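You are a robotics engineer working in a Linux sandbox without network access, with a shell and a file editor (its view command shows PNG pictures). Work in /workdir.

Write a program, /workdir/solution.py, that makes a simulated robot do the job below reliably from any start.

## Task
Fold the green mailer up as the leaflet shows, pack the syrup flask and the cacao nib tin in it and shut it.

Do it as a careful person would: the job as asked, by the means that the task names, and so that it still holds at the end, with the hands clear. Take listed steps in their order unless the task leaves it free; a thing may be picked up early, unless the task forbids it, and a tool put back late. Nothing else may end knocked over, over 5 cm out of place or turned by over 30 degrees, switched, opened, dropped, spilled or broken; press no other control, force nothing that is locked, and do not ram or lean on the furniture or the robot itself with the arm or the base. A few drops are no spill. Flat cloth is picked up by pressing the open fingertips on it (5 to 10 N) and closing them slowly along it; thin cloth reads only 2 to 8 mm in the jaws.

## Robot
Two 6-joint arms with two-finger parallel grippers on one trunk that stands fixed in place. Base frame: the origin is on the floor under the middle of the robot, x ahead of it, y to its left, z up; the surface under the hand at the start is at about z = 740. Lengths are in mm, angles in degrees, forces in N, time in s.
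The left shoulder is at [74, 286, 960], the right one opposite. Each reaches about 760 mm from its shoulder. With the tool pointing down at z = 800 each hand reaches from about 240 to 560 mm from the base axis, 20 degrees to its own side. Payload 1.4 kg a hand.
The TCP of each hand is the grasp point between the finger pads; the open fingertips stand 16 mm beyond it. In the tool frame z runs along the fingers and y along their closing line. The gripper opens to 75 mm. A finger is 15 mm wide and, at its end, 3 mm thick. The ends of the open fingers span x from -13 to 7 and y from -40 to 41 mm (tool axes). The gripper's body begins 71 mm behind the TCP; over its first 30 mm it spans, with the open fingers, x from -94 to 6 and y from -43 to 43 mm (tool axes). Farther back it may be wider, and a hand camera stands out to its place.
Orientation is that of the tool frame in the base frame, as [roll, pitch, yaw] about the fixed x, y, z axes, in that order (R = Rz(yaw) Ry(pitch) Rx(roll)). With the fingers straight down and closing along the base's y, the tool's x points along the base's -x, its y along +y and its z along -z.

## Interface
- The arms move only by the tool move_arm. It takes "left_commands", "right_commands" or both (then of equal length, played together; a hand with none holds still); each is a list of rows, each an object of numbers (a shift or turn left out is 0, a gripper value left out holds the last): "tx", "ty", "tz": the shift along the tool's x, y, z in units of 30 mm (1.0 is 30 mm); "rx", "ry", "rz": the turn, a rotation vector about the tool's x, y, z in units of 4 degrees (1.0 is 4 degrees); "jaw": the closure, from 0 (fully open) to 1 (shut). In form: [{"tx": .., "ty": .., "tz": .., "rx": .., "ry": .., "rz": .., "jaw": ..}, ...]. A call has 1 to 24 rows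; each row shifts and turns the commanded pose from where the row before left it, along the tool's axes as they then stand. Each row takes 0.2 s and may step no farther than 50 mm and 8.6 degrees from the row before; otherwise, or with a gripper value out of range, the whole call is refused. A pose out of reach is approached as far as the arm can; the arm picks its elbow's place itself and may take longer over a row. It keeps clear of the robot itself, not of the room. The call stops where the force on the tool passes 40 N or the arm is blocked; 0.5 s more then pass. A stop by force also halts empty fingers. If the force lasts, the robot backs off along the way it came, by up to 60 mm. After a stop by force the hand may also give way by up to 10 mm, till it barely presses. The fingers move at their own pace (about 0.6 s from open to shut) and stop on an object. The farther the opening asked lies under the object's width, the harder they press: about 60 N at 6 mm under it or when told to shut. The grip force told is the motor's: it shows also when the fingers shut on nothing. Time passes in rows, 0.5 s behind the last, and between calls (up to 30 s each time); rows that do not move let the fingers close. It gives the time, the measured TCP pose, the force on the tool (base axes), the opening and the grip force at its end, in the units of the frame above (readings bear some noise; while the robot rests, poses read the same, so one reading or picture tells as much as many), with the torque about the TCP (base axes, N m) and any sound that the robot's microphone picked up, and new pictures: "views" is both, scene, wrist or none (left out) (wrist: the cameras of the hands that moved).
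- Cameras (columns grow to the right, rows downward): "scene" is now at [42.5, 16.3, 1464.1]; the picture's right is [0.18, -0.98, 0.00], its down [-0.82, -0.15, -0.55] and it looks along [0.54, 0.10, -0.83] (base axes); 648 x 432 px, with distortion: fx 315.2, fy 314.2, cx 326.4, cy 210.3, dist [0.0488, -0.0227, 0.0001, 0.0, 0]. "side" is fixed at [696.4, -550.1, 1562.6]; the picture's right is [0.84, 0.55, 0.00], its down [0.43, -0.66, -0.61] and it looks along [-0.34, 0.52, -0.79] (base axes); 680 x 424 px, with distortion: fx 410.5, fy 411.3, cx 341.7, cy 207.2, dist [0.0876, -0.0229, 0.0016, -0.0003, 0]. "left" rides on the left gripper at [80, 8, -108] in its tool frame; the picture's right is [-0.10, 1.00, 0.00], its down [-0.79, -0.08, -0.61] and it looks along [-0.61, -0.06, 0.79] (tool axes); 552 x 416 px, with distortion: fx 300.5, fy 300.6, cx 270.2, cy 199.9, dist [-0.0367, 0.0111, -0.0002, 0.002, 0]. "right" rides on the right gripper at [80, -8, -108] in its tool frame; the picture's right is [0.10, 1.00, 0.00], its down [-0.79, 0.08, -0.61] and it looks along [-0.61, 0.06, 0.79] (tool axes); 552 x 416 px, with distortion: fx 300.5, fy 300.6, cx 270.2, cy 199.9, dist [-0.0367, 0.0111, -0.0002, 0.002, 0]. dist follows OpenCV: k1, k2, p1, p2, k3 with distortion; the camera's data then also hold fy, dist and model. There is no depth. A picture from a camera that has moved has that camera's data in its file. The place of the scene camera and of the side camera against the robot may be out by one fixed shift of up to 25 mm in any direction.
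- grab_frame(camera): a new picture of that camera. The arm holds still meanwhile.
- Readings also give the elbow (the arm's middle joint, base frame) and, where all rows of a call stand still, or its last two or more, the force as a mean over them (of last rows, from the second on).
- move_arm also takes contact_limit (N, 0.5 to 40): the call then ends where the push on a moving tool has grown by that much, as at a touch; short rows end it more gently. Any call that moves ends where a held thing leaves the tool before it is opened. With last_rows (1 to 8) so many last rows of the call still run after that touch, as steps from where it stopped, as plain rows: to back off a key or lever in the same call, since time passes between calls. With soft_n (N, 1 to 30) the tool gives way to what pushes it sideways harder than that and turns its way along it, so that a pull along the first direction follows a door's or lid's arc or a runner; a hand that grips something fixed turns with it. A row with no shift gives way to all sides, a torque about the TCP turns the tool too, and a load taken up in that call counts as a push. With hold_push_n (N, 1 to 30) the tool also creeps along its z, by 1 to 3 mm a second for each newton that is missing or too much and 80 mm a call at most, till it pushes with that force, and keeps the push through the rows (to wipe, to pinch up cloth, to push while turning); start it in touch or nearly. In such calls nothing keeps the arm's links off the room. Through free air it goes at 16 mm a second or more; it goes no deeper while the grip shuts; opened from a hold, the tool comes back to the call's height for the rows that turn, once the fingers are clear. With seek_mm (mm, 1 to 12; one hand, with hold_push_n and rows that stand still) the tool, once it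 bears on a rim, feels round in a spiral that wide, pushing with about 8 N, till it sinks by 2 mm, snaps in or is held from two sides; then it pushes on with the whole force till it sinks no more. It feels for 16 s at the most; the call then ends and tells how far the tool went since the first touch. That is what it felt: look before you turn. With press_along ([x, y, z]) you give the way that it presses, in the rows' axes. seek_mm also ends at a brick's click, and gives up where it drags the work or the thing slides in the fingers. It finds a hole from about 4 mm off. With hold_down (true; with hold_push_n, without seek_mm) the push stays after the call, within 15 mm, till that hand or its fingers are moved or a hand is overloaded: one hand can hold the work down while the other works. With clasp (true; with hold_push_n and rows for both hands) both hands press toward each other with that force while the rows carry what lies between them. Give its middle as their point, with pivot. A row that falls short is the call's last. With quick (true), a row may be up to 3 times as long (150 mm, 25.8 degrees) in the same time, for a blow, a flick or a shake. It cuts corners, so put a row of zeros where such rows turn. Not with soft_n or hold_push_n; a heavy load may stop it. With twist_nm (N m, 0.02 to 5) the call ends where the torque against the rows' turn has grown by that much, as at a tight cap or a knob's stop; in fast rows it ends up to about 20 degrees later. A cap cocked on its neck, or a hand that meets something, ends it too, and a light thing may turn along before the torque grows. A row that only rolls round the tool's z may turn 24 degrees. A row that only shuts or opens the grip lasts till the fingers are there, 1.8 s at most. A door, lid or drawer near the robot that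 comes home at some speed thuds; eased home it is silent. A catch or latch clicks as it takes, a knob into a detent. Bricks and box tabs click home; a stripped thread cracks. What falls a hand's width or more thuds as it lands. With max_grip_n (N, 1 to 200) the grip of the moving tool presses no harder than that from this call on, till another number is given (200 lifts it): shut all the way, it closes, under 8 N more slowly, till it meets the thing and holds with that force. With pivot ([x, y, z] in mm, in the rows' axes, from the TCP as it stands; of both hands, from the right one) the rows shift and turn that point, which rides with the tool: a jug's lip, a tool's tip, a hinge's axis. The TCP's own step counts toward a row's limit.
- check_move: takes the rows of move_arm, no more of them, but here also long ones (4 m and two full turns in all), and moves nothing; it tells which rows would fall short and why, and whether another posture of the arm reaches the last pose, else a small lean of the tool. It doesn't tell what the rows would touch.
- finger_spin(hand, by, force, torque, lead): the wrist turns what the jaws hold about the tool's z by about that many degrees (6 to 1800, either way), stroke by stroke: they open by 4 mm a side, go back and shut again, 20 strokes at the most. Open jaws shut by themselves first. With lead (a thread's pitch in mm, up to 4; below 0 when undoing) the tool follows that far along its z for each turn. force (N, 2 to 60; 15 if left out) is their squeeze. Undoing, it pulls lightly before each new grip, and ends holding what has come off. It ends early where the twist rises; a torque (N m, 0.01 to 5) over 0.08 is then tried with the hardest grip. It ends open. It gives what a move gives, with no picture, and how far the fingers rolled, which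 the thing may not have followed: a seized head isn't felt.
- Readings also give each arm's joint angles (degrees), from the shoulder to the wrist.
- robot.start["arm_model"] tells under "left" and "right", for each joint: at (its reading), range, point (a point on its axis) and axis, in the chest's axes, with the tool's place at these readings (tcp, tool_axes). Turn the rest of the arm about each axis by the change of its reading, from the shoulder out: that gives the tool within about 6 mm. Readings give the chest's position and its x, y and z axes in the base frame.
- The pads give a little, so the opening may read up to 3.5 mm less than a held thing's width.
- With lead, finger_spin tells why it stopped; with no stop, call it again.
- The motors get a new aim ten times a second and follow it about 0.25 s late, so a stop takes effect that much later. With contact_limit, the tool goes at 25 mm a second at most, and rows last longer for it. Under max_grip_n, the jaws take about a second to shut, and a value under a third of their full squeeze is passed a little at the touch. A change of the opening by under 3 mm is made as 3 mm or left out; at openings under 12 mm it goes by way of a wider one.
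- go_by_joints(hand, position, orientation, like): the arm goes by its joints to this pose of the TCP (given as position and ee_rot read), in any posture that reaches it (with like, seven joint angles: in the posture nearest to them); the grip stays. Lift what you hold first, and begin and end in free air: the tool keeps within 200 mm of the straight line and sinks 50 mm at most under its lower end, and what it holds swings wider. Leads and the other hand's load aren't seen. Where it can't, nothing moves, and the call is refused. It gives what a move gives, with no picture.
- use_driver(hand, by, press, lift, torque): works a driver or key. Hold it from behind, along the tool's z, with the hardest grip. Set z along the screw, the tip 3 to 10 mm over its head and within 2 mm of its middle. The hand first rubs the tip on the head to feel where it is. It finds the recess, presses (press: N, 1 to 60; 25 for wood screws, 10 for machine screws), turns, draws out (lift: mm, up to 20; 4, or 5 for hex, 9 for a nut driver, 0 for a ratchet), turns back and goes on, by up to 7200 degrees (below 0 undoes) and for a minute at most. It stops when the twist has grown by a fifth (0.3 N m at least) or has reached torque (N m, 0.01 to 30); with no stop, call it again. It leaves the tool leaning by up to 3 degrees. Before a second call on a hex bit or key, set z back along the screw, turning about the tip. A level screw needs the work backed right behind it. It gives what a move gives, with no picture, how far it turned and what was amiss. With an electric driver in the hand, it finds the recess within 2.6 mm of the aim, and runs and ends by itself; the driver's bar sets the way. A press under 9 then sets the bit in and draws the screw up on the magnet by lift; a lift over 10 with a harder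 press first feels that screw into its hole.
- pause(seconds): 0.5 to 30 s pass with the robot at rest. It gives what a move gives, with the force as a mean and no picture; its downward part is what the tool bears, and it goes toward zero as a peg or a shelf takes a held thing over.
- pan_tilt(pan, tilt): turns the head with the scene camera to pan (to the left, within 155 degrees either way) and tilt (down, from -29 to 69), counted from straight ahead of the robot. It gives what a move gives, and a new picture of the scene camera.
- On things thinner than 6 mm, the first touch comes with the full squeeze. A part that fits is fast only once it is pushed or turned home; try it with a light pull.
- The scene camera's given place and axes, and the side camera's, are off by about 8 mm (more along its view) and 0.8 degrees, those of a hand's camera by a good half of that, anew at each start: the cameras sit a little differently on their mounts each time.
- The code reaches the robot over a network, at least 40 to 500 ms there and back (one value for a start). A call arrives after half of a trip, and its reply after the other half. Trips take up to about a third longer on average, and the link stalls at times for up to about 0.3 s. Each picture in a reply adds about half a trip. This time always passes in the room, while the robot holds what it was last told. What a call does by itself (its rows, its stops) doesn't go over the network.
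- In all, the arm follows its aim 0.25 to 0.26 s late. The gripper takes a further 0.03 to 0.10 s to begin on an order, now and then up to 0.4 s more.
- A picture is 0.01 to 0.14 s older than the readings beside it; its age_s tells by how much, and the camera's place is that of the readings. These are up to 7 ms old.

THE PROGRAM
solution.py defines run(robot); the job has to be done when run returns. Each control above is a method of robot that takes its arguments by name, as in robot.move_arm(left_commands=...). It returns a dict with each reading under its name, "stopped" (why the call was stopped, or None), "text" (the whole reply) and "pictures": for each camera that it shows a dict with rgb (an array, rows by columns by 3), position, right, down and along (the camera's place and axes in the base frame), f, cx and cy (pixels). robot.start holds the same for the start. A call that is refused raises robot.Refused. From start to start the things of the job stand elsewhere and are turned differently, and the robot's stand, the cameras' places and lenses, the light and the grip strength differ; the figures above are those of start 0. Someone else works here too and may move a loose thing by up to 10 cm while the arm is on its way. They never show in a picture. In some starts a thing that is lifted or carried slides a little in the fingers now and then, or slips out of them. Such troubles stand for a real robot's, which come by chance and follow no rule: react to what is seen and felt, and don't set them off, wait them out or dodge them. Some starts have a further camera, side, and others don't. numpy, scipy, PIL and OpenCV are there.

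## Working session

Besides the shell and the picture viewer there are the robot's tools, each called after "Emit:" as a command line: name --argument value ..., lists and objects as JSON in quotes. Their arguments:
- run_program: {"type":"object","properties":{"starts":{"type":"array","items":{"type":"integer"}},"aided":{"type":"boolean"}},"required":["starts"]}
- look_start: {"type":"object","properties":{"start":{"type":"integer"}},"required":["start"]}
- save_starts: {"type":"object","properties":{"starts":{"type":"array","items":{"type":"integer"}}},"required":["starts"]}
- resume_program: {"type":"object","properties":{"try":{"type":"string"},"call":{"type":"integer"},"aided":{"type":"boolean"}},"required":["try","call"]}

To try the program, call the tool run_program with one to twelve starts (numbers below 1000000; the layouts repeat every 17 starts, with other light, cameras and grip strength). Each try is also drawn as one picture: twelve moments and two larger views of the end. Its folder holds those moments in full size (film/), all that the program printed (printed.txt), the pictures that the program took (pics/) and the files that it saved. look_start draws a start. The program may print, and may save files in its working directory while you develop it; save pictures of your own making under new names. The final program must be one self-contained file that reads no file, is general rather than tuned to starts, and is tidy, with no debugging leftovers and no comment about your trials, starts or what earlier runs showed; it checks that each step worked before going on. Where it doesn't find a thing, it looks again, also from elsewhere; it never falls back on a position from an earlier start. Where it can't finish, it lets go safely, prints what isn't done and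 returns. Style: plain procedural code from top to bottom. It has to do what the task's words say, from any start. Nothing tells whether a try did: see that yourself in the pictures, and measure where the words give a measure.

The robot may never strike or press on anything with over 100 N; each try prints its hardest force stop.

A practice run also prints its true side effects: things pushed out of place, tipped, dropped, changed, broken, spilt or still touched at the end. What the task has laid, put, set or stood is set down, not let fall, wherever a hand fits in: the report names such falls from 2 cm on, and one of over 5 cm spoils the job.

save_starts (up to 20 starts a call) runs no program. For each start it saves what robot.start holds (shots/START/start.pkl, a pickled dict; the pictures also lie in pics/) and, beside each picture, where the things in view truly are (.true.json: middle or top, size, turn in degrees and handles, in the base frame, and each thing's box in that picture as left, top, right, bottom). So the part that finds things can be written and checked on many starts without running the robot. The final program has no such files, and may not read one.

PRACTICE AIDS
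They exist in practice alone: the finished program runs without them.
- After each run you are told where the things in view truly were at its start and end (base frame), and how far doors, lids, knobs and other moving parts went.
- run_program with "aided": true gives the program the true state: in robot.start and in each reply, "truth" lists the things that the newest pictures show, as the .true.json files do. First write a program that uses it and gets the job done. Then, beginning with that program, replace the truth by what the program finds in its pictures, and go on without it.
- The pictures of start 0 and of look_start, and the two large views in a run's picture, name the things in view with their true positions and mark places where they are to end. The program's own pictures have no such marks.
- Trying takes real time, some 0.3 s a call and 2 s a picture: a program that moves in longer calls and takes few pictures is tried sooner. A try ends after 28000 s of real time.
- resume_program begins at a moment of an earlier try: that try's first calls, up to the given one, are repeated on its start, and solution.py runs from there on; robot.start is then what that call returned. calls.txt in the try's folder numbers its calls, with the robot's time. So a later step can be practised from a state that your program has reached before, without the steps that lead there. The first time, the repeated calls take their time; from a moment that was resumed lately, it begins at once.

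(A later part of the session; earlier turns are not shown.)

```bash
cd /workdir; sed -n 1,420p job.py
```

```text
# ---------------------------------------------------------------- looking

# how far ahead the folding needs the table; a blank that lies farther out shows more of it to be free
ROOM = 612


def parking(hand, wide=False):
    """Where a hand hides nothing of the mailer, or with wide nothing of the table."""
    return spot((vec(230, 500 * side(hand), 950) if wide else vec(290, 340 * side(hand), 935), DOWN))


def parked(hand, wide=False):
    return norm(S['aim'][hand].p - parking(hand, wide).p) < 1


def park(*hands, wide=False):
    away = [h for h in hands if not parked(h, wide)]
    if away:
        move({h: parking(h, wide) for h in away})
    for h in hands:
        reseat(h)


def scene_view():
    view = view_of(S['robot'].grab_frame(camera='scene')['pictures']['scene'], S['eye'])
    return view._replace(known=view.known * S['plain'])


def wrist_view(hand):
    picture = S['robot'].grab_frame(camera=hand)['pictures'][hand]
    return view_of(picture, compose(tip(hand), mount(hand, S['arm'][hand])))


def set_place(place):
    S['place'], S['box'] = vec(*place), box_frame(place)


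def view_from(hand, x, y):
    go(hand, spot((vec(x, y * side(hand), 950), DOWN)))
    view = wrist_view(hand)
    park(hand, wide=True)
    return view


def survey(*free, scan=()):
    """Find the mailer anew, with the angles of the named creases: from the head, else from a free hand."""
    for hand in [None, None] + list(HANDS) * all(map(parked, HANDS)):
        view = view_from(hand, 280, 110) if hand else scene_view()
        if S['packed']:
            cv2.fillConvexPoly(view.known, np.int32(block(view, vec(130, 76, 46), S['place'])), 0)
        fits = [fit_mailer(view, S['place'], S['folds'], free, scan)]
        if fits[0][2] > .05:
            guess = search_mailer(view, S['place'], S['folds'], range(-40, 41, 8))
            fits.append(fit_mailer(view, guess, S['folds'], free, scan))
        place, folds, amiss = min(fits, key=lambda fit: fit[2] + (norm(fit[0][:2] - S['place'][:2]) > 170))
        if amiss < .2 and norm(place[:2] - S['place'][:2]) < 170:
            set_place(place)
            S['folds'] = folds
            return folds
    raise Setback('the mailer is not seen as expected')


def find_blank():
    """Turn the head till the flat blank is in view; gives the picture and the blank's rough place."""
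    for pan, tilt in ((0, 62), (25, 62), (-25, 62), (0, 45)):
        picture = S['robot'].pan_tilt(pan=pan, tilt=tilt)['pictures']['scene']
        view = view_of(picture, camera_pose(picture))
        guess = search_mailer(view, vec(370, 0, -90), {}, range(-180, 180, 8))
        place, _, amiss = fit_mailer(view, search_mailer(view, guess, {}, range(-6, 7, 3)), {})
        if amiss < .15 and drawn(view, place, {}, (0, 0, *view.green.shape[::-1])).sum() > 3000:
            return picture, place
    raise Setback('the mailer is not found')


def measure_arms():
    """Learn the errors of both arms and of the cameras from views of the flat blank."""
    park(*HANDS, wide=True)
    guess = find_blank()[1]
    blank, views, tips = box_frame(guess), {h: [] for h in HANDS}, {h: [] for h in HANDS}
    set_place((np.clip(guess[0], 350, 385), guess[1] / 3, -90))
    for h in HANDS:
        s = side(h)
        for x, y, z, turn, gap in ((110, 0, 95, (-80, 42, 0), 75), (90, -10, 90, (-40, 25, 0), 0),
                                   (40, -10, 110, (0, 10, 0), 75), (130, -10, 70, (0, 35, 12), 0),
                                   (10, -20, 80, (45, 25, 0), 0), (50, 30, 80, (90, 20, 10), 0),
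                                   (0, 20, 100, (90, 15, 25), 0), (90, 0, 70, (100, 0, 0), 0)):
            go(h, at((-s * x, y, z), ori(h, *turn)), gap=gap, rest=1, views='wrist')
            tips[h] += fingertips(h, S['reply'])
            fit = fit_flat(S['reply']['pictures'][h], compose(invert(blank), compose(tip(h), mount(h, S['arm'][h]))))
            if fit:
                views[h].append(dict(fit, q=ik(h, reading(h))[0]))
        park(h, wide=True)
    last, place = find_blank()
    if min(len(v) for v in views.values()) < 5 or norm(place - guess) > 3:
        return False
    calibrate(views, tips, S['robot'].start['pictures'], guess, vec(20, 20, 2))
    set_place(S['place'])
    S['aim'] = {h: spot(corrected(h, S['command'][h])) for h in HANDS}
    fit = fit_flat(last, compose(invert(blank), camera_pose(last)), 2)
    if not fit:
        return False
    S['eye'] = compose(S['box'], fit['pose'])
    view = view_of(last, S['eye'])
    own = cv2.dilate(drawn(view, S['place'], {}, (0, 0, *view.green.shape[::-1])), np.ones((9, 9), np.uint8))
    S['plain'] = np.float32(cv2.dilate(np.uint8((view.green > .4) & (own < .1)), np.ones((5, 5), np.uint8)) == 0)
    S['limit'] = max(ROOM, (OUTLINE @ S['box'][1][0, :2]).max() + S['place'][0] + 8)
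    return True


def locate(name):
    """An item's place on the table: from the head, else from the hands."""
    park(*HANDS, wide=True)
    place = find_item(scene_view(), name)
    for h in HANDS:
        for x, y in ((280, 480), (420, 450), (400, 270), (280, 250)):
            if place is None:
                place = find_item(view_from(h, x, y), name)
    if place is None:
        raise Setback('the ' + name + ' is not found')
    return place


# ---------------------------------------------------------------- making room

def from_shoulder(hand, p):
    return vec(p[0] - 60, p[1] - 300 * side(hand))


def stretched(hand, p, push=(0, 0, 0)):
    """Fingers down on a point, leaning toward their shoulder as far as the reach needs."""
    way = from_shoulder(hand, p)
    lean = np.clip((norm(way) - 380) / 4.5, 0, 45)
    return spot((p, rot(2, np.degrees(np.arctan2(way[1], way[0])) - 90) @ ori(hand, 70, 15, lean)), push)


def drag(ways, pull):
    """Press shut fingers on a thing and slide it over the table along lists of points."""
    move({h: swing(h, stretched(h, way[0] + [0, 0, 100])) for h, way in ways.items()}, gap=0)
    move({h: stretched(h, way[0] + [0, 0, 15]) for h, way in ways.items()})
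    move({h: [stretched(h, way[0]), stretched(h, way[0], (0, 0, -7))] for h, way in ways.items()}, step=10)
    if all(abs(here(h).p[2] - way[0][2]) < 9 for h, way in ways.items()):
        move({h: [stretched(h, p, vec(0, 0, -7) + pull * (q - o) / (norm(q - o) + 1))
                  for p, o, q in zip(way, way[:1] + way, way[1:] + way[-1:])] for h, way in ways.items()}, step=18)
        make_up(ways, 7, 2, (1, 1, 0))
    move({h: [stretched(h, here(h).p + [0, 0, z]) for z in (4, 110)] for h in ways})


def hand_for(place):
    return 'left' if place[1] > S['place'][1] else 'right'


def slide_item(name, place):
    """Slide an item to its hand's side of the table, clear of the mailer and within easy reach."""
    hand = hand_for(place)
    start = vec(*place[:2], TABLE + ITEMS[name][2])
    goal = vec(np.clip(place[0], 330, 440), side(hand) * np.clip(side(hand) * place[1], 425, 500), start[2])
    while abs(local((goal, DOWN))[0][0]) < 325 and abs(goal[1]) < 560:
        goal[1] += 10 * side(hand)
    drag({hand: list(np.linspace(start, goal, 4))}, 2.5)


def clear_item(name):
    for _ in range(4):
        place = locate(name)
        if abs(place[1]) > (390 if place[0] < 480 else 315) and norm(from_shoulder(hand_for(place), place)) < 450:
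            return True
        slide_item(name, place)


def straighten(goal, leeway):
    """Slide the mailer by its side walls, which still lie flat, to a place before the robot."""
    for k in range(4):
        park(*HANDS)
        survey()
        if (abs(S['place'] - goal) < leeway).all() and (k or not S['why']):
            return True
        frames = [box_frame(p) for p in np.linspace(S['place'], goal, 4)]
        drag({h: [p + R @ vec(-side(h) * 150, 0, CARD) for p, R in frames] for h in HANDS}, 3.4)


# ---------------------------------------------------------------- front and back wall

FOLD_X, FOLD_YAW = 380, -44


def pad(hand, lean, roll=0, yaw=0):
    """A finger's flat side toward the mailer's middle, the hand leaning out to its own side."""
    s = side(hand)
    return rot(2, s * yaw) @ rot(1, -s * lean) @ rot(0, roll) @ ori(hand)


def finger(R, way, gap, x=0):
    """The tip of the finger that lies toward a direction."""
    return x, np.sign(R[:, 1] @ vec(*way)) * gap / 2, 0


def tilted(point, y, yaw, angle):
    """The mailer's pose when it is tipped back about its line y, whose middle is at a point."""
    R = rot(2, yaw) @ rot(0, -angle)
    return vec(*point) - R @ vec(0, y, 0), R


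def pinches(hand, goal, **options):
    go(hand, goal, gap=0, rest=3, max_grip_n=200, **options)
    return .8 < opening(hand) < 5


def pinch(hand, goal, **options):
    if not pinches(hand, goal, **options):
        raise Setback('the ' + hand + ' hand missed the card')


def scoop(hand):
    """Get a fingertip under the flat side wall: lift its edge by friction, which leaves it ajar, then slide in."""
    s = -side(hand)

    def edge(lean, x, z, inward=0, up=0):
        R = pad(hand, lean, 5, 10)
        return at((s * x, -5, z), R, (-s * inward, 0, up), finger(R, (s, 0, -.5), 40, 5))

    go(hand, edge(12, 245, 110), edge(12, 244, 20), gap=40)
    for _ in range(4):
        go(hand, edge(12, 243, -2, 0, -2.5), step=5)
        z = local(here(hand))[0][2]
        go(hand, edge(12, 236, z, 2, -2.5), edge(12, 236, z, 3.5, -2.5), edge(12, 236, z, 3),
           edge(12, 235, z + 16, 3, 1), step=4)
        go(hand, edge(12, 235, z + 16), edge(12, 250, z + 18), edge(30, 246, z + 10), edge(30, 244, z + 1, 0, -2.5),
           step=12)
        go(hand, edge(30, 236, z + 1, 3.5, -2.5), edge(55, 235, z + 2, 3.5, -2), edge(55, 221, z + 2, 2.5, -1), step=5)
        if abs(local(here(hand))[0][0]) < 228:
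            return go(hand, edge(55, 215, z + 2, 2.5, -1))
        go(hand, edge(55, 252, z + 8), edge(12, 250, 20), step=12)
    raise Setback('the ' + hand + ' finger did not get under the side wall')


def lift_blank():
    """The right hand takes the blank by a side wall and stands it up, and the left takes its front wall."""
    def weight(z, push=0):
        return at((0, 0, z), ori('left', 90, 25), (0, 0, -push))

    def lining(share):
        return panel('right lining', {'right wall': 9 - 4 * share, 'right top': 9 - 9 * share,
                                      'right lining': 9 - 9 * share})

    go('left', weight(110), weight(40), gap=66)
    go('left', weight(8), weight(5, 14), step=20)
    scoop('right')
    aslant = rot(2, max(-30, -115 - S['place'][2])) @ ori('right', 0, 90)
    edge = compose(S['box'], compose(lining(0), (vec(206, 10, CARD / 2), aslant)))
    go('right', spot(edge, point=finger(edge[1], (0, 0, -1), 40)), step=10)
    pinch('right', spot(edge), step=7)
    grip = compose(invert(compose(S['box'], lining(0))), tip('right'))
    start, yaw = compose(S['box'], (vec(0, 297.3, 0), DOWN))[0], S['place'][2]
    poses = [tilted(start + (vec(545, 0, TABLE) - start) * f, 297.3, yaw + (-100 - yaw) * f, angle)
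             for angle, f in ((8, 0), (16, 0), (24, .2), (32, .5), (40, .8), (48, 1))]
    sagged = compose(poses[-1], (vec(0, 0, -9), np.eye(3)))
    go('left', weight(8), weight(150), wall_spot(sagged, -100, 10), gap=75)
    S['box'] = poses[-1]  # dev
    go('right', *[spot(compose(compose(pose, lining(min(1, .3 * k))), grip)) for k, pose in enumerate(poses, 1)],
       step=25)
    take_front_wall(sagged, poses[-1])
    held = S['aim']['right']
    go('right', held, gap=40, rest=2)
    go('right', shifted(held, -70 * held.R[:, 2]), spot((vec(280, -380, 940), DOWN)))


def wall_spot(pose, depth, lean):
    """Where the left hand pinches the front wall, with its tips so far past the wall's crease."""
    return spot(compose(pose, (vec(-35, depth - 56.5, CARD / 2), rot(0, 90) @ ori('left', 90, lean))))


def take_front_wall(sagged, pose):
    """Pinch as far past the wall's crease as the fingers still shut, so that they keep it straight."""
    for depth in np.arange(23, 0, -3.5):
        go('left', wall_spot(sagged, depth - 9, 10), wall_spot(sagged, depth, 10), step=20)
        if pinches('left', wall_spot(pose, depth, 10), step=3):
            return
        go('left', wall_spot(sagged, depth, 10), gap=75, rest=2)
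    raise Setback('the left hand missed the front wall')


def about(held, line, push, moment):
    """The same grip, pressing a crease (a point of it and its direction) on the table and bending it."""
    return spot((line[0], held.R), (0, 0, -push), held.R.T @ (line[0] - held.p), -moment * line[1])


def fold_back_wall():
    """With the lid on the table, the base is tipped over it, well past upright as the card springs back."""
    def hang(angle, push=0, moment=0, x=FOLD_X, y=0, z=0, yaw=FOLD_YAW):
        pose = tilted((x, y, TABLE + z), 56.5, yaw, angle)
        S['box'] = pose; S['folds'] = {'back': angle - np.degrees(np.arcsin(z / 241))}  # dev
        return about(wall_spot(pose, 10, 10), (pose[0] + pose[1] @ [-35, 56.5, 0], pose[1][:, 0]), push, moment)

    go('left', hang(55, 1, 100, 370, 8, 150, -96), hang(62, 1, 150, 375, 0, 100, -70), hang(70, 2, 200, z=55),
       step=25)
    go('left', hang(80, 3, 300, z=20), hang(90, 9, 380), hang(136, 12, 570), step=15)
    go('left', hang(90, 7, 240), hang(56, 1), step=15)
    go('left', hang(56), gap=10, rest=1)


def fold_front_wall():
    """The hand takes the front wall short of its crease, lays the base down and bends the wall over it."""
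    def bend(point, yaw, tilt, angle, push, moment):
        pose = tilted(point, -56.5, yaw, tilt)
        S['box'] = pose; S['folds'] = {'back': 55, 'front': angle - tilt}  # dev
        held = wall_spot(compose(pose, panel('front', {'front': angle - tilt})), -32, 25)
        return about(held, (point + pose[1] @ [-35, 0, CARD / 2], pose[1][:, 0]), push, moment)

    def crease(tilt):
        p, R = tilted((FOLD_X, 0, TABLE), 56.5, FOLD_YAW, tilt)
        return p - 56.5 * R[:, 1]

    held = wall_spot(tilted((FOLD_X, 0, TABLE), 56.5, FOLD_YAW, 56), -32, 25)
    go('left', held, step=15)
    pinch('left', held)
    low = vec(FOLD_X - 12, 0, TABLE)
    go('left', bend(crease(35) + [6, 0, 0], FOLD_YAW, 35, 66, 1, 130),
       bend((crease(12) + low) / 2 + [6, 0, 12], FOLD_YAW, 12, 76, 2, 260), bend(low, FOLD_YAW, 0, 85, 6, 360),
       step=20)
    go('left', bend(low, FOLD_YAW, 0, 136, 9, 570), step=15)
    go('left', bend(low, FOLD_YAW, 0, 90, 4, 240), bend(low, FOLD_YAW, 0, 80, 2, 170),
       bend(vec(326, 0, TABLE), -90, 0, 80, 2, 170), step=20)
    held = slack(S['aim']['left'])
    go('left', held, gap=75, rest=2)
    go('left', shifted(held, [0, 0, 70]))


def raise_end_walls():
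    if not straighten((min(360, S['limit'] - 303), 0, -85), (14, 25, 5)):
        return False
    lift_blank()
    fold_back_wall()
    fold_front_wall()
    set_place((375, 5, -90))
    S['folds'] = {'front': 71, 'back': 56}
    park(*HANDS)
    folds = survey('front', 'back')
    return folds['front'] > 52 and folds['back'] > 42


# ---------------------------------------------------------------- ears and side walls

ENDS = {'back': 1, 'front': -1}
HOME = vec(378, 0, -90)


def fetch_mailer():
    """The left hand takes the front wall and brings the mailer back; where that wall leans too near the robot,
    it slides the mailer by its base."""
    def on_wall(place, out=0):
        wall = compose(box_frame(place), panel('front', {'front': max(66, S['folds']['front'])}))
        return wall_spot(wall, -32 - out, 35)

    def beside(place):
        return shifted(on_wall(place, 90), box_frame(place)[1] @ [-170, 0, 35])

    places = np.linspace(S['place'], HOME, 4)
    set_place(HOME)
    if S['folds']['front'] < 80 and places[0, 0] < 350:
        drag({'left': [vec(x, y, TABLE + CARD) for x, y, _ in places]}, 2.8)
    else:
        go('left', *swing('left', beside(places[0])), on_wall(places[0], 90), gap=50)
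        go('left', on_wall(places[0]), step=15)
        pinch('left', on_wall(places[0]))
        near('left', *map(on_wall, places), step=15, tolerance=5, mask=(1, 1, 0))
        go('left', S['aim']['left'], gap=40, rest=2)
        go('left', on_wall(HOME, 90), beside(HOME))
    park('left')


def strayed():
    """Whether the mailer has left the room in which the next steps are within reach, and can be fetched."""
    folds = S['folds']
    if folds.get('left wing', 0) > 80:
        return (abs(S['place'] - HOME + [2, 0, 4]) > (36, 45, 11)).any() and folds.get('lid', 0) < 15
    return (abs(S['place'] - HOME - [5, 0, 0]) > ((28, 28, 7) if folds.get('left wall', 0) > 80 else (19, 25, 6))).any()


def survey_at_home(*free, scan=()):
    """A survey that first fetches the mailer back if it has strayed."""
    survey(*free, scan=scan)
    for _ in range(3):
        if strayed():
            fetch_mailer()
            survey(*free, scan=scan)
    return S['folds']


def holder(hand, z, push=0):
    """Two fingertips on the base, near the hand's own side."""
    x, out, back = (46, 18, 12) if hand == 'left' else (38, 12, 18)
    s, R = side(hand), ori(hand, 0, out, back)
    return at((-s * (x + z * out / 150), -3 - z * back / 110, z), R, (0, 0, -push), finger(R, (-s, 0, -.5), 30))


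def hold(hand):
    go(hand, holder(hand, 150), holder(hand, 40), gap=30)
    go(hand, holder(hand, 8), holder(hand, 3, 18), step=15)
    if local(here(hand))[0][2] > 16:
        raise Setback('the ' + hand + ' hand did not get down to the base')


def unhold(hand):
    go(hand, holder(hand, 8), holder(hand, 150))


def sweep_ear(hand, end):
    """Shut fingers push an ear in from outside and nearly flat against its wall, so that it stays square."""
    s, t, name = -side(hand), ENDS[end], f'{hand} {end} ear'
    R = rot(2, -s * 14) @ ori(hand, -66, 43) if t > 0 else rot(2, s * 6) @ ori(hand, -82, 43)
    wall, ear = S['folds'][end], S['folds'].get(name, 0)

    def on_ear(angle, push):
        folds = {name: angle, end: np.interp(angle, [0, 20, 50, 115], [wall + 5, wall / 2 + 46, wall / 2 + 50, 60])}
        if ear > 45:
            folds[end] = 60
        S['folds'].update(folds)  # dev
        return at(on(name, folds, (s * 124, t * 83, -3)), R, push * panel(name, folds)[1][:, 2])
```

```bash
cd /workdir; sed -n 420,730p job.py
```

```text
        return at(on(name, folds, (s * 124, t * 83, -3)), R, push * panel(name, folds)[1][:, 2])

    if ear > 45:
        go(hand, at((s * 170, t * 40, 80), R), at((s * 125, t * 45, 42), R), gap=0)
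        go(hand, on_ear(80, 1), step=12)
    else:
        go(hand, at((s * 190, t * 60, 90), R), at((s * 185, t * 95, 60), R), at((s * 165, t * 103, 27), R),
           at((s * 126, t * 103, 27), R), gap=0)
        go(hand, on_ear(0, 1), on_ear(20, 2.4), on_ear(45, 2.4), on_ear(70, 2.4), on_ear(95, 2.3), step=12)
    near(hand, on_ear(115, 2.2), on_ear(140, 2), on_ear(166, 2), step=12, mask=(1, 1, 0), tolerance=5, tries=1)
    go(hand, on_ear(125, 1), on_ear(90, 0), at((s * 140, t * 40, 45), R), at((s * 200, t * 20, 80), R), step=20)
    S['folds'].update({name: 80, end: 55})


def fold_ears(hand):
    ears = [f'{hand} {end} ear' for end in ENDS]
    survey_at_home(*ENDS, scan=ears)
    hold(other(hand))
    for _ in range(3):
        for end, ear in zip(ENDS, ears):
            if S['folds'][ear] < 70:
                sweep_ear(hand, end)
        folds = survey(*ENDS, scan=ears)
        if min(folds[ear] for ear in ears) >= 70:
            break
    unhold(other(hand))
    park(*HANDS)
    return min(folds[ear] for ear in ears) > 62


def on_door(hand, angle, r, lean, push):
    """The lower fingertip under a side wall that stands at an angle."""
    s, c, n = -side(hand), np.cos(np.radians(angle)), np.sin(np.radians(angle))
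    R = rot(0, angle / 10) @ pad(hand, lean)
    S['folds'][hand + ' wall'] = angle  # dev
    return at((s * (93.2 + r * c + 1.4 * n), -5, 1.4 + r * n - 1.4 * c), R, (-s * push * n, 0, push * c),
              finger(R, (s, 0, -.5), 75, 5))


def raise_door(hand, *further):
    """Swing a side wall up while its lining is still straight."""
    if S['folds'].get(hand + ' wall', 0) < 20:
        scoop(hand)
    else:
        go(hand, at((-side(hand) * 260, -14, 110), pad(hand, 45)), wrapping(hand, 66, 245, 30, gap=20), gap=20)
    go(hand, on_door(hand, 20, 85, 60, 1), step=12, gap=75, gradual=True)
    near(hand, on_door(hand, 35, 72, 60, 2), *(on_door(hand, *k) for k in further), step=12, mask=(1, 0, 0),
         tolerance=4, tries=1)


def crease_right_wall():
    """Bend the right wall far over, so that it stands high enough to clear the ears when the end walls rise."""
    survey_at_home(*ENDS, scan=['right wall'])
    hold('left')
    raise_door('right', (60, 64, 55, 2.5), (90, 62, 40, 2.5), (122, 62, 35, 3.8))
    go('right', *(on_door('right', *k) for k in ((90, 64, 40, 2), (60, 68, 50, 0), (45, 76, 55, 0), (45, 175, 55, 0))),
       step=20)
    S['folds'].update({'right wall': 62, 'back': 46, 'front': 55})
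    unhold('left')
    park(*HANDS)
    return survey(*ENDS, 'right front ear', 'right back ear', scan=['right wall'])['right wall'] > 52


def draw_wall(end):
    """The edge of a finger presses on a left ear's top and draws it inward, which lifts its wall."""
    t, R = ENDS[end], ori('left', -90, 47)
    y = np.clip(abs(on('left ' + end + ' ear', S['folds'], (-138, t * 111, 0))[1]), 46, 64)

    def on_top(y, z, down=0, inward=0):
        return at((-74, t * y, z), R, (0, -t * inward, -down), finger(R, (0, t, 0), 24, -5))

    go('left', on_top(y, 100), gap=24)
    go('left', on_top(y, 78), on_top(y, 70, 4), step=8)
    S['folds'][end] = 80  # dev
    go('left', on_top(42, 68, 5, .5), on_top(26, 66, 5, .5), step=8)
    S['folds'][end] = 68
    go('left', *(shifted(here('left'), [0, 0, z]) for z in (8, 34)), step=12)


def rail(hand, x, z, down=0, inward=0, y=0, yaw=-90, roll=0, back=0):
    """The slanted edges of the fingers laid level across a side of the mailer."""
    s = -side(hand)
    return at((s * x, y, z), rot(0, roll) @ ori(hand, yaw, 47), (-s * inward, back, -down), (-5, 0, 0))


def lift_rails():
    x, y, z = local(here('left'))[0]
    go('left', rail('left', -x, z + 3, 2, y=y), step=6)
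    go('left', rail('left', -x, 100, y=y), rail('left', 120, 125, yaw=-60), step=20)


def bear_on_ears():
    """Lay both left fingers on the tops of the left ears and press harder bit by bit; gives the y aimed at.
    So loaded, the walls tend to tip over to one end together, which a push the other way prevents."""
    def on_ears(z, down=0):
        return rail('left', 72, z, down, y=y, roll=2.5, back=S['prop'] * down / 17)

    y = S['rail'] - 3
    go('left', rail('left', 120, 125, yaw=-60), rail('left', 72, 98, y=y), gap=75)
    for k in range(3):
        go('left', on_ears(82), on_ears(75), on_ears(70, 8), step=6)
        touch = local(here('left'))[0][1]
        if abs(touch - S['rail']) < 2.6 or k == 2:
            break
        y -= .8 * (touch - S['rail'])
    for down in (11, 14, 17):
        go('left', on_ears(70, down), rest=1)
        drift = local(here('left'))[0][1] - touch - 1
        if abs(drift) > 2.5:
            S['prop'] -= np.clip(.25 * drift, -2, 2)
        if abs(drift) > 5:
            lift_rails()
            raise Setback('an end wall has given way')
    return y


def stand_end_walls():
    """On the ears, the fingers close till both end walls are nearly upright: any farther, and a lining lands on
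    them; less far, and it lands on the ears. A roll of the hand evens the two walls out."""
    y = bear_on_ears()
    S['folds'].update(front=82, back=80)
    gap, rise = 46, -1.2
    for k in range(7):
        x, z = np.interp(gap, [20, 50], [69, 72]), np.interp(gap, [20, 50], [58.5, 66])
        roll = np.clip(-57 * rise / (gap + 6), -11, 11)
        goal = rail('left', x, z, 17, 1.5, y - .4 * (rise + 1.2), roll=roll, back=S['prop'])
        go('left', goal, step=.8, gap=gap, gradual=True, rest=1)
        folds = survey(scan=ENDS)
        back, front = (folds[end] - S['upright'] for end in ENDS)
        if max(abs(back), abs(front)) < 1.8 or back < -18 or front < -13:
            break
        gap = np.clip(gap + max(-8 if k else -11, .95 * (front + back)), 19, 50)
        rise = np.clip(rise + .6 * (front - back), -7, 7)
    if max(abs(back), abs(front)) > 2.7:
        lift_rails()
        S['rail'] = np.clip(S['rail'] + np.clip(.5 * (front - back), -4, 4), -3, 11)
        raise Setback('the end walls do not stand upright')


def wrapping(hand, lean, x, z, inward=0, down=0, gap=58):
    s, R = -side(hand), rot(0, 20) @ pad(hand, lean)
    return at((s * x, -14, z), R, (-s * inward, 0, -down), finger(R, (s, 0, -.5), gap))


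def astride(hand, z, down=0, x=90):
    return at((-side(hand) * x, -8, z), rot(0, 19) @ pad(hand, 0), (0, 0, -down))


def wall_names(hand):
    return [hand + part for part in (' wall', ' top', ' lining')]


def rolled(hand):
    """A side wall stays upright only with its tabs in their slots."""
    survey(scan=wall_names(hand))
    if S['folds'][hand + ' wall'] > 80:
        S['folds'].update(dict.fromkeys(wall_names(hand), 90))
    return S['folds'][hand + ' wall'] > 80


def wrap(hand):
    """One finger stands the side wall up while the other rolls its lining over the ears; then they squeeze it."""
    G = lambda *f: S['folds'].update(zip(wall_names(hand), f), **{hand + ' front ear': 90, hand + ' back ear': 90})  # dev
    G(85, 0, 0)  # dev
    go(hand, wrapping(hand, 66, 170, 40), wrapping(hand, 62, 125, 50, 1), step=15, gap=58, gradual=True)
    G(90, 45, 10)  # dev
    near(hand, wrapping(hand, 52, 99, 54, 2.5, 1.5), step=12, mask=(1, 0, 1))
    G(90, 97, 25)  # dev
    go(hand, wrapping(hand, 25, 98, 56, 2, 3), wrapping(hand, 0, 98, 55, 0, 4), step=12)
    if local(here(hand))[0][2] > 64:
        S['upright'] -= 1
        raise Setback('the ' + hand + ' lining has caught on an end wall')
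    G(90, 90, 68)  # dev
    go(hand, wrapping(hand, 0, 97, 35, 0, 4, 46), wrapping(hand, 0, 96, 13, 0, 3, 35), step=6, gap=35, gradual=True)
    near(hand, wrapping(hand, 0, 96, 13, 0, 1, 35), mask=(0, 1, 1), tries=2)
    held = slack(shifted(S['aim'][hand], 5 * side(hand) * S['box'][1][:, 0]))._replace(point=np.zeros(3))
    S['folds'].update(dict.fromkeys(wall_names(hand) + [hand + ' front ear', hand + ' back ear'], 90))
    go(hand, held, gap=0, gradual=True, step=4, max_grip_n=200, rest=4)


def clear_of_wall(hand):
    return at((-side(hand) * 150, -10, 130), ori(hand, -30, 35))


def sink_tabs(hand):
    """Squeezed, the tabs are over their slots: the fingers press down and ease off till the lining slides."""
    held = S['aim'][hand]
    for _ in range(2):
        if opening(hand) > 10.5:
            go(hand, held, gap=0, rest=6)
    if not 5 < opening(hand) < 13:
        go(hand, held, gap=50, rest=2)
        raise Setback('the ' + hand + ' wall does not close')
    held = held._replace(push=vec(0, 0, -21, 0, 0, 0))
    insist(hand, held, step=8)
    for grip in (13, 9, 6):
        insist(hand, held, gap=0, max_grip_n=grip, rest=4)
    go(hand, astride(hand, 15), gap=30, max_grip_n=200, rest=2)
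    go(hand, astride(hand, 110), clear_of_wall(hand))


def seat_wall(hand):
    """Press on a rolled wall's top, which clicks its tabs home."""
    def on_top(z, down=0):
        return rail(hand, 66, z, down, y=-3, yaw=-86)

    go(hand, clear_of_wall(hand), on_top(100), gap=0)
    go(hand, on_top(78), on_top(72, 24), step=8, rest=1)
    go(hand, on_top(76), on_top(100), clear_of_wall(hand))


def roll_wall(hand):
    """Roll a side wall over and lock it, till both its tabs have clicked."""
    clicks, stays = S['clicks'], False
    for _ in range(3):
        if stays:
            go(hand, astride(hand, 110), gap=48)
            near(hand, astride(hand, 60), astride(hand, 15), step=15, mask=(0, 1, 1), tries=1)
            go(hand, S['aim'][hand], gap=0, max_grip_n=200, rest=4)
        else:
            go(hand, wrapping(hand, 55, 250, 110, gap=20), wrapping(hand, 66, 235, 32, gap=20), gap=20)
            wrap(hand)
        sink_tabs(hand)
        stays = rolled(hand)
        if stays:
            seat_wall(hand)
            if S['clicks'] >= clicks + 2:
                break
            stays = rolled(hand)
    return stays


def close_right_wall():
    ears = [f'left {end} ear' for end in ENDS]
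    folds = survey_at_home(*ears, scan=[*ENDS, *wall_names('right')])
    if folds['right wall'] > 80:
        seat_wall('right')
        park('right')
        return rolled('right')
    splayed = [end for end, ear in zip(ENDS, ears) if folds[ear] < 80]
    if splayed or min(folds[end] for end in ENDS) < 62:
        hold('right')
        for end in splayed:
            sweep_ear('left', end)
            survey(*ears, scan=ENDS)
        go('left', rail('left', 120, 125, yaw=-60))
        for end in ENDS:
            if S['folds'][end] < 62:
                draw_wall(end)
        unhold('right')
        go('right', wrapping('right', 20, 130, 175), wrapping('right', 45, 215, 165))
        survey(scan=ENDS)
    stand_end_walls()
    done = roll_wall('right')
    go('left', rail('left', 68, 62, 6, 2), rail('left', 56, 64, 4, 2), step=6)
    go('left', rail('left', 60, 100), rail('left', 150, 130, yaw=-40))
    park(*HANDS)
    return done


def close_left_wall():
    survey_at_home(*ENDS, 'left front ear', 'left back ear', scan=wall_names('left'))
    if S['folds']['left wall'] > 80:
        seat_wall('left')
        park('left')
        return rolled('left')
    go('right', astride('right', 120), astride('right', 36), gap=44)
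    go('right', astride('right', 36), gap=0, max_grip_n=200, rest=3)
    go('right', astride('right', 36, 12))
    for _ in range(3):
        if S['folds']['left wall'] > 28:
            break
        raise_door('left', (60, 64, 60, 2.5), (85, 60, 58, 2.5))
        go('left', *(on_door('left', *k) for k in ((60, 66, 58, 1), (40, 76, 60, 0), (35, 175, 60, 0))), step=20)
        survey(scan=['left wall'])
    done = S['folds']['left wall'] > 28 and roll_wall('left')
    go('right', astride('right', 36), gap=44, rest=2)
    go('right', astride('right', 125))
    park(*HANDS)
    if done:
        S['folds'].update(dict.fromkeys([*ENDS, *wall_names('left')], 90))
    return done


# ---------------------------------------------------------------- packing

def in_mailer(name):
    """Whether an item's colour shows inside the mailer."""
    view = scene_view()
    inside = np.zeros(view.green.shape, np.uint8)
    cv2.fillConvexPoly(inside, np.int32(block(view, vec(165, 105, 50), S['place'])), 1)
    seen = cv2.findNonZero(cv2.morphologyEx(item_mask(view, name) & inside, cv2.MORPH_OPEN, np.ones((2, 2), np.uint8)))
    return seen is not None and len(seen) > .1 * cv2.contourArea(block(view, ITEMS[name], S['place']))


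def pick(name):
    """Take an item across its width; gives the hand."""
    place = locate(name)
    hand = hand_for(place)
    if norm(from_shoulder(hand, place)) > 460 or abs(local(box_frame(place))[0][0]) < 230:
        slide_item(name, place)
        place = locate(name)

    def over(z):
        p = vec(*place[:2], TABLE + z)
        turns = [rot(2, place[2] + k) @ ori(hand, 90, 15) for k in (0, 180)]
        return spot((p, min(turns, key=lambda R: abs(ik(hand, (vec(*p[:2], TABLE), R))[0][5] + 20))))

    go(hand, *swing(hand, over(110)), over(55), gap=75)
    seen = find_item(wrist_view(hand), name)
    if seen is None or norm(seen[:2] - place[:2]) > 22 or abs((seen[2] - place[2] + 90) % 180 - 90) > 10:
```

```bash
cd /workdir; sed -n 730,1005p job.py
```

```text
    if seen is None or norm(seen[:2] - place[:2]) > 22 or abs((seen[2] - place[2] + 90) % 180 - 90) > 10:
        raise Setback('the ' + name + ' is not where it was')
    place[:2] += .65 * (seen[:2] - place[:2])
    near(hand, over(35), over(8), step=15, tolerance=2, mask=(1, 1, 0))
    if here(hand).p[2] > TABLE + 17:
        raise Setback('the fingers did not get down beside the ' + name)
    go(hand, S['aim'][hand], gap=0, max_grip_n=25, rest=5)
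    if not 46 < opening(hand) < 57:
        raise Setback('the ' + name + ' is not in the fingers')
    return hand


def pack(name):
    survey_at_home()
    if name in S['packed'] and in_mailer(name):
        return True
    hand = pick(name)
    origin, height = S['aim'][hand], here(hand).p[2] - TABLE
    floor = CARD + sum(ITEMS[below][2] for below in S['packed'] if below != name)

    def inside(z, down=0, x=0):
        return at((-side(hand) * x, 5 - z * .14, height + floor + z + 3), ori(hand, 90, 15, 8), (0, 0, -down))

    S['packed'] = list(dict.fromkeys(S['packed'] + [name]))
    try:
        go(hand, shifted(origin, [0, 0, 45]))
        go(hand, *swing(hand, inside(45 - floor, 0, 210)))
        survey()
        go(hand, inside(96 - floor, 0, 180), inside(96 - floor))
        bias = near(hand, inside(15), tolerance=3, step=20, mask=(1, 1, 0))
        go(hand, shifted(inside(-1, 2), bias), step=8)
        if lag(hand, inside(0))[2] < -20 or opening(hand) < 40:
            raise Setback('the ' + name + ' did not get down into the mailer')
    except Setback:
        if opening(hand) > 40:
            go(hand, shifted(S['aim'][hand], [0, 0, TABLE + 115 - S['aim'][hand].p[2]]))
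            go(hand, *swing(hand, shifted(origin, [0, 0, 100])), shifted(origin, [0, 0, 25]))
            go(hand, origin, step=8)
        raise
    go(hand, slack(S['aim'][hand]), gap=60, rest=3)
    go(hand, inside(100 - floor), inside(130 - floor, 0, 215))
    park(hand)
    return in_mailer(name)


# ---------------------------------------------------------------- the lid

WINGS = 'left wing', 'right wing'


def crease_wings():
    """Both hands pinch the wings and bend them forward, in turn far past square."""
    def on_wing(hand, angle, out=0):
        grip = vec(-side(hand) * (118 + out), 183.6 + out * .7, CARD / 2), rot(0, -90) @ ori(hand, 90, 52)
        S['folds'][hand + ' wing'] = angle  # dev
        return at(*compose(panel(hand + ' wing', {'back': 90, hand + ' wing': angle}), grip))

    angles = {h: S['folds'][h + ' wing'] for h in HANDS}
    go_both(lambda h: swing(h, on_wing(h, angles[h], 54)), gap=50)
    go_both(lambda h: on_wing(h, angles[h]), step=20)
    go_both(lambda h: on_wing(h, angles[h]), gap=0, max_grip_n=200, rest=2)
    if not all(.8 < opening(h) < 5 for h in HANDS):
        raise Setback('a wing is not in the fingers')
    set_place((385, 0, -90))
    for turns in (((25, 25), (50, 45), (82, 45), (116, 45)), ((85, 52), (60, 60), (60, 88), (60, 116)),
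                  ((60, 88), (60, 60))):
        go_both(lambda h: [on_wing(h, pair[HANDS.index(h)]) for pair in turns], step=15)
    go_both(lambda h: on_wing(h, 60), gap=30, rest=1)
    go_both(lambda h: on_wing(h, 60, 44))
    S['folds'].update(dict.fromkeys(WINGS, 60))


def squeeze_wings():
    """Astride the lid, the fingers press both wings flat against it, from where they spring back to square."""
    def astride_lid(hand, x, front, gap, inward=0):
        s = -side(hand)
        p, R = compose(panel('lid', {'back': 90}), (vec(s * x, 187.6, front), rot(0, -90) @ ori(hand, 90, 65)))
        return at(p, R, (-s * inward, 0, 0), finger(R, (0, -1, 0), gap))

    def path(*stops):
        return lambda h: [astride_lid(h, *stop) for stop in stops]

    go_both(lambda h: swing(h, astride_lid(h, 170, 70, 54)) + [astride_lid(h, 150, 38, 54)], gap=54)
    go_both(path((112, 38, 54)), step=15)
    S['folds'].update(dict.fromkeys(WINGS, 100))  # dev
    go_both(path((96, 41, 54, 2), (74, 42, 54, 4)), step=8)
    S['folds'].update(dict.fromkeys(WINGS, 172))  # dev
    go_both(path((54, 33, 40, 3), (45, 21, 24, 1.5), (41, 5, 6)), step=5, gap=0, gradual=True, max_grip_n=200, rest=2)
    S['folds'].update(dict.fromkeys(WINGS, 93))
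    go_both(path((48, 25, 28), (80, 42, 54)), step=10, gap=54, gradual=True)
    go_both(path((170, 40, 54)))


def fold_wings():
    folds = survey_at_home(scan=WINGS)
    if min(folds[name] for name in WINGS) < 50:
        crease_wings()
        folds = survey(scan=WINGS)
    for _ in range(2):
        if 50 <= min(folds[name] for name in WINGS) < 88:
            squeeze_wings()
            folds = survey(scan=WINGS)
    park(*HANDS)
    return min(folds[name] for name in WINGS) > 85


def lid_from_side():
    """The lid's angle; from above, a lid that is ajar looks shut."""
    go('left', *swing('left', at((-190, 10, 130), ori('left', 90, 45))), gap=75)
    S['folds'] = folds = fit_mailer(wrist_view('left'), S['place'], S['folds'], scan=['lid', 'tuck'])[1]
    if folds['lid'] > 62:
        folds['tuck'] = 180 - folds['lid']
    park('left')
    return folds['lid']


def crease_tuck():
    """The hand pinches the tuck flap and bends it forward, tipping the mailer back to have room for the turn."""
    def on_tuck(tilt, angle, out=0, back=0, down=0, moment=0, lid=0):
        folds, tip_back = {'back': 90, 'lid': lid + tilt / 10, 'tuck': angle}, rot(0, -tilt)
        grip = vec(40 + out / 2, 269.3 + out, CARD / 2), rot(0, -90) @ ori('right', 90, 28, out / 5)
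        pose = compose((vec(0, 58, 0) - tip_back @ [0, 58, 0], tip_back), compose(panel('tuck', folds), grip))
        S['folds'].update(folds)  # dev
        return at(*pose, (0, back, -down), twist=(moment, 0, 0))

    def let_go(angle, lid):
        go('right', on_tuck(0, angle, lid=lid), gap=40, rest=1)
        away = on_tuck(0, angle, 45, lid=lid)
        go('right', away, shifted(away, 130 * S['box'][1][:, 0]))
        S['folds'].update(tuck=angle, lid=lid)

    if S['why']:
        survey(scan=['lid', 'tuck'])
        if lid_from_side() < 36 and S['folds']['tuck'] > 54:
            return True
    folds = survey_at_home()
    lid, angle = np.clip(folds.get('lid', 0), 0, 30), np.clip(folds.get('tuck', 0), 0, 60)
    go('right', *swing('right', on_tuck(0, angle, 55, lid=lid)), gap=50)
    go('right', on_tuck(0, angle, lid=lid), step=20)
    pinch('right', on_tuck(0, angle, lid=lid))
    go('right', on_tuck(12, max(20, angle), 0, .2, 5, 90), on_tuck(25, 60, 0, -.6, 4.5, 200), step=15)
    if lag('right', S['aim']['right'])[2] > 7:
        go('right', on_tuck(12, 35, 0, 0, 0, 90), on_tuck(0, 20), step=15)
        let_go(20, lid)
        raise Setback('the tuck flap has slid in the fingers')
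    go('right', on_tuck(35, 95, 0, -.6, 4.5, 290), step=15)
    go('right', on_tuck(42, 119, 0, -1, 4.5, 350), step=15)
    go('right', on_tuck(32, 95, 0, -1, 3, 200), on_tuck(15, 72, 0, -.3, 3, 80), on_tuck(0, 58, 0, 0, 2, lid=lid),
       step=15)
    let_go(58, lid)
    return survey(scan=['tuck'])['tuck'] > 53


def tuck_in():
    """One finger bends the tuck flap under, the other bears on the lid; so held, the flap is led in behind the
    front wall."""
    def on_flap(lid, tuck, turn, gap, back=0, down=0, lean=55, r=42):
        folds, R = {'back': 90, 'lid': lid, 'tuck': tuck}, rot(0, turn) @ ori('right', 90, lean)
        S['folds'].update(folds)  # dev
        return at(on('tuck', folds, (-3, 235.3 + r, 0)), R, (0, back, -down), finger(R, (0, -1, 0), gap, 5))

    def press_home():
        if lag('right', S['aim']['right'])[2] < -2.5:
            make_up(['right'], 2.5, 1, (0, 0, 1))

    ajar, tuck, axes = np.clip(S['folds']['lid'], 0, 36), np.clip(S['folds']['tuck'], 50, 85), S['box'][1]
    over = shifted(on_flap(ajar, tuck, ajar - 20, 68, r=50), [0, 0, 14])
    go('right', on_flap(ajar, tuck, 10, 68)._replace(p=over.p + axes @ [45, -20, 35]),
       shifted(over, axes @ [10, 0, 15]), over, gap=68)
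    go('right', on_flap(ajar + 1, tuck + 2, ajar - 22, 68, -.3, .8, r=50),
       on_flap(ajar + 7, 88, ajar - 24, 68, .4, 2.4, r=44), step=8)
    go('right', on_flap(ajar + 7, 113, ajar - 26, 68, .8, 3.8), step=8)
    press_home()
    wedge = on_flap(ajar + 8, 115, ajar - 26, 46, 0, 3)
    insist('right', wedge, step=8, gap=46, gradual=True, rest=1)
    press_home()
    off = axes.T @ lag('right', wedge, (0, 1, 1))
    arc = [shifted(on_flap(lid, 116, lid - 35, 46, -1.2, 3, 55 - lid / 4), -axes @ rot(0, lid - ajar - 8) @ off)
           for lid in (20, 32, 44, 54, 63) if lid > ajar + 12]
    track('right', *arc, step=10)
    p, R = local(tip('right'))
    rear = p + R @ finger(R, (0, 1, 0), 46, 5)

    def on_lid(gap, turn, y, z, down):
        Q = rot(0, turn) @ ori('right', 90, 42)
        return at((rear[0], rear[1] + y, z), Q, (0, -.8, -down), finger(Q, (0, 1, 0), gap, 5))

    S['folds'].update(lid=70, tuck=103)  # dev
    insist('right', on_lid(53, 14, -1, rear[2] - 3, 4.5), step=6, gap=53, gradual=True)
    insist('right', on_lid(66, -8, -3, rear[2] - 8, 4.5), step=6, gap=66, gradual=True)
    S['folds'].update(lid=83, tuck=96)


def shut_lid():
    def on_lid(z, down=0):
        R = rot(0, -12) @ ori('right', 90, 42)
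        return at((-3, -22, z), R, (0, -.8, -down), finger(R, (0, 1, 0), 66, 5))

    if S['why']:
        survey(scan=['lid', 'tuck'])
        lid_from_side()
    if S['folds']['lid'] < 62:
        survey_at_home()
        tuck_in()
    else:
        go('right', *swing('right', on_lid(150)), on_lid(110), gap=66)
    go('right', on_lid(79, 5), on_lid(69, 12), step=8)
    S['folds'].update(lid=90, tuck=90)
    down = local(here('right'))[0][2] < 79
    go('right', on_lid(76), on_lid(150))
    park('right')
    tucked = survey('tuck')['tuck'] > 70
    return lid_from_side() > 84 and tucked and down


# ---------------------------------------------------------------- the job

def withdraw():
    """Open the fingers, draw the hands back along them and take them out of the way, the last one moved first."""
    clear = 965 if 'lid' in S['folds'] else 905
    for h in sorted(HANDS, key=lambda hand: hand not in S['moved']) * 2:
        held = spot(tip(h))
        if held.p[2] < 900 or abs(held.p[1]) < 300:
            grips = opening(h) > .8 and S['reply'][h + '_grasp_force'] > 4
            insist(h, held, step=15)
            insist(h, held, gap=min(75, opening(h) + 20) if grips else None, max_grip_n=200, rest=2)
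            insist(h, shifted(held, vec(0, 0, 15) - 60 * held.R[:, 2] * [.5, 1, 1]), step=20)
            insist(h, shifted(S['aim'][h], [0, 0, max(0, clear - S['aim'][h].p[2])]))
        if not parked(h):
            insist(h, *swing(h, parking(h)))
        reseat(h)


def attempt(step, *arguments):
    """Try a step till its own check says that it is done."""
    S['why'] = ''
    for _ in range(5):
        try:
            if step(*arguments):
                return True
            S['why'] = 'its check failed'
        except Setback as setback:
            S['why'] = str(setback)
            withdraw()
    return False


STEPS = [('finding the mailer', measure_arms),
         ('making room round the flask', clear_item, 'syrup flask'),
         ('making room round the tin', clear_item, 'cacao nib tin'),
         ('raising the front and back wall', raise_end_walls),
         ('setting the mailer straight', straighten, (376, 0, -90), (10, 20, 4)),
         ('folding the left ears in', fold_ears, 'left'),
         ('folding the right ears in', fold_ears, 'right'),
         ('creasing the right wall', crease_right_wall),
         ('rolling the right wall over', close_right_wall),
         ('rolling the left wall over', close_left_wall),
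         ('packing the flask', pack, 'syrup flask'),
         ('packing the tin', pack, 'cacao nib tin'),
         ('folding the wings', fold_wings),
         ('folding the tuck flap', crease_tuck),
         ('shutting the lid', shut_lid)]


def run(robot):
    begin(robot)
    S.update(folds={}, packed=[], why='')
    # the angle that the end walls are stood at, the hand's y on their ears and its push along y there
    S.update(upright=86.7, rail=3, prop=-.3)
    S['mount'] = {h: compose(invert(reading(h)), camera_pose(robot.start['pictures'][h])) for h in HANDS}
    for k, (_, step, *arguments) in enumerate(STEPS):
        if not attempt(step, *arguments):
            withdraw()
            print('Not done:', ', '.join(what for what, *_ in STEPS[k:]) + '.', S['why'])
            return
    print('The mailer is folded, packed and shut.')
```

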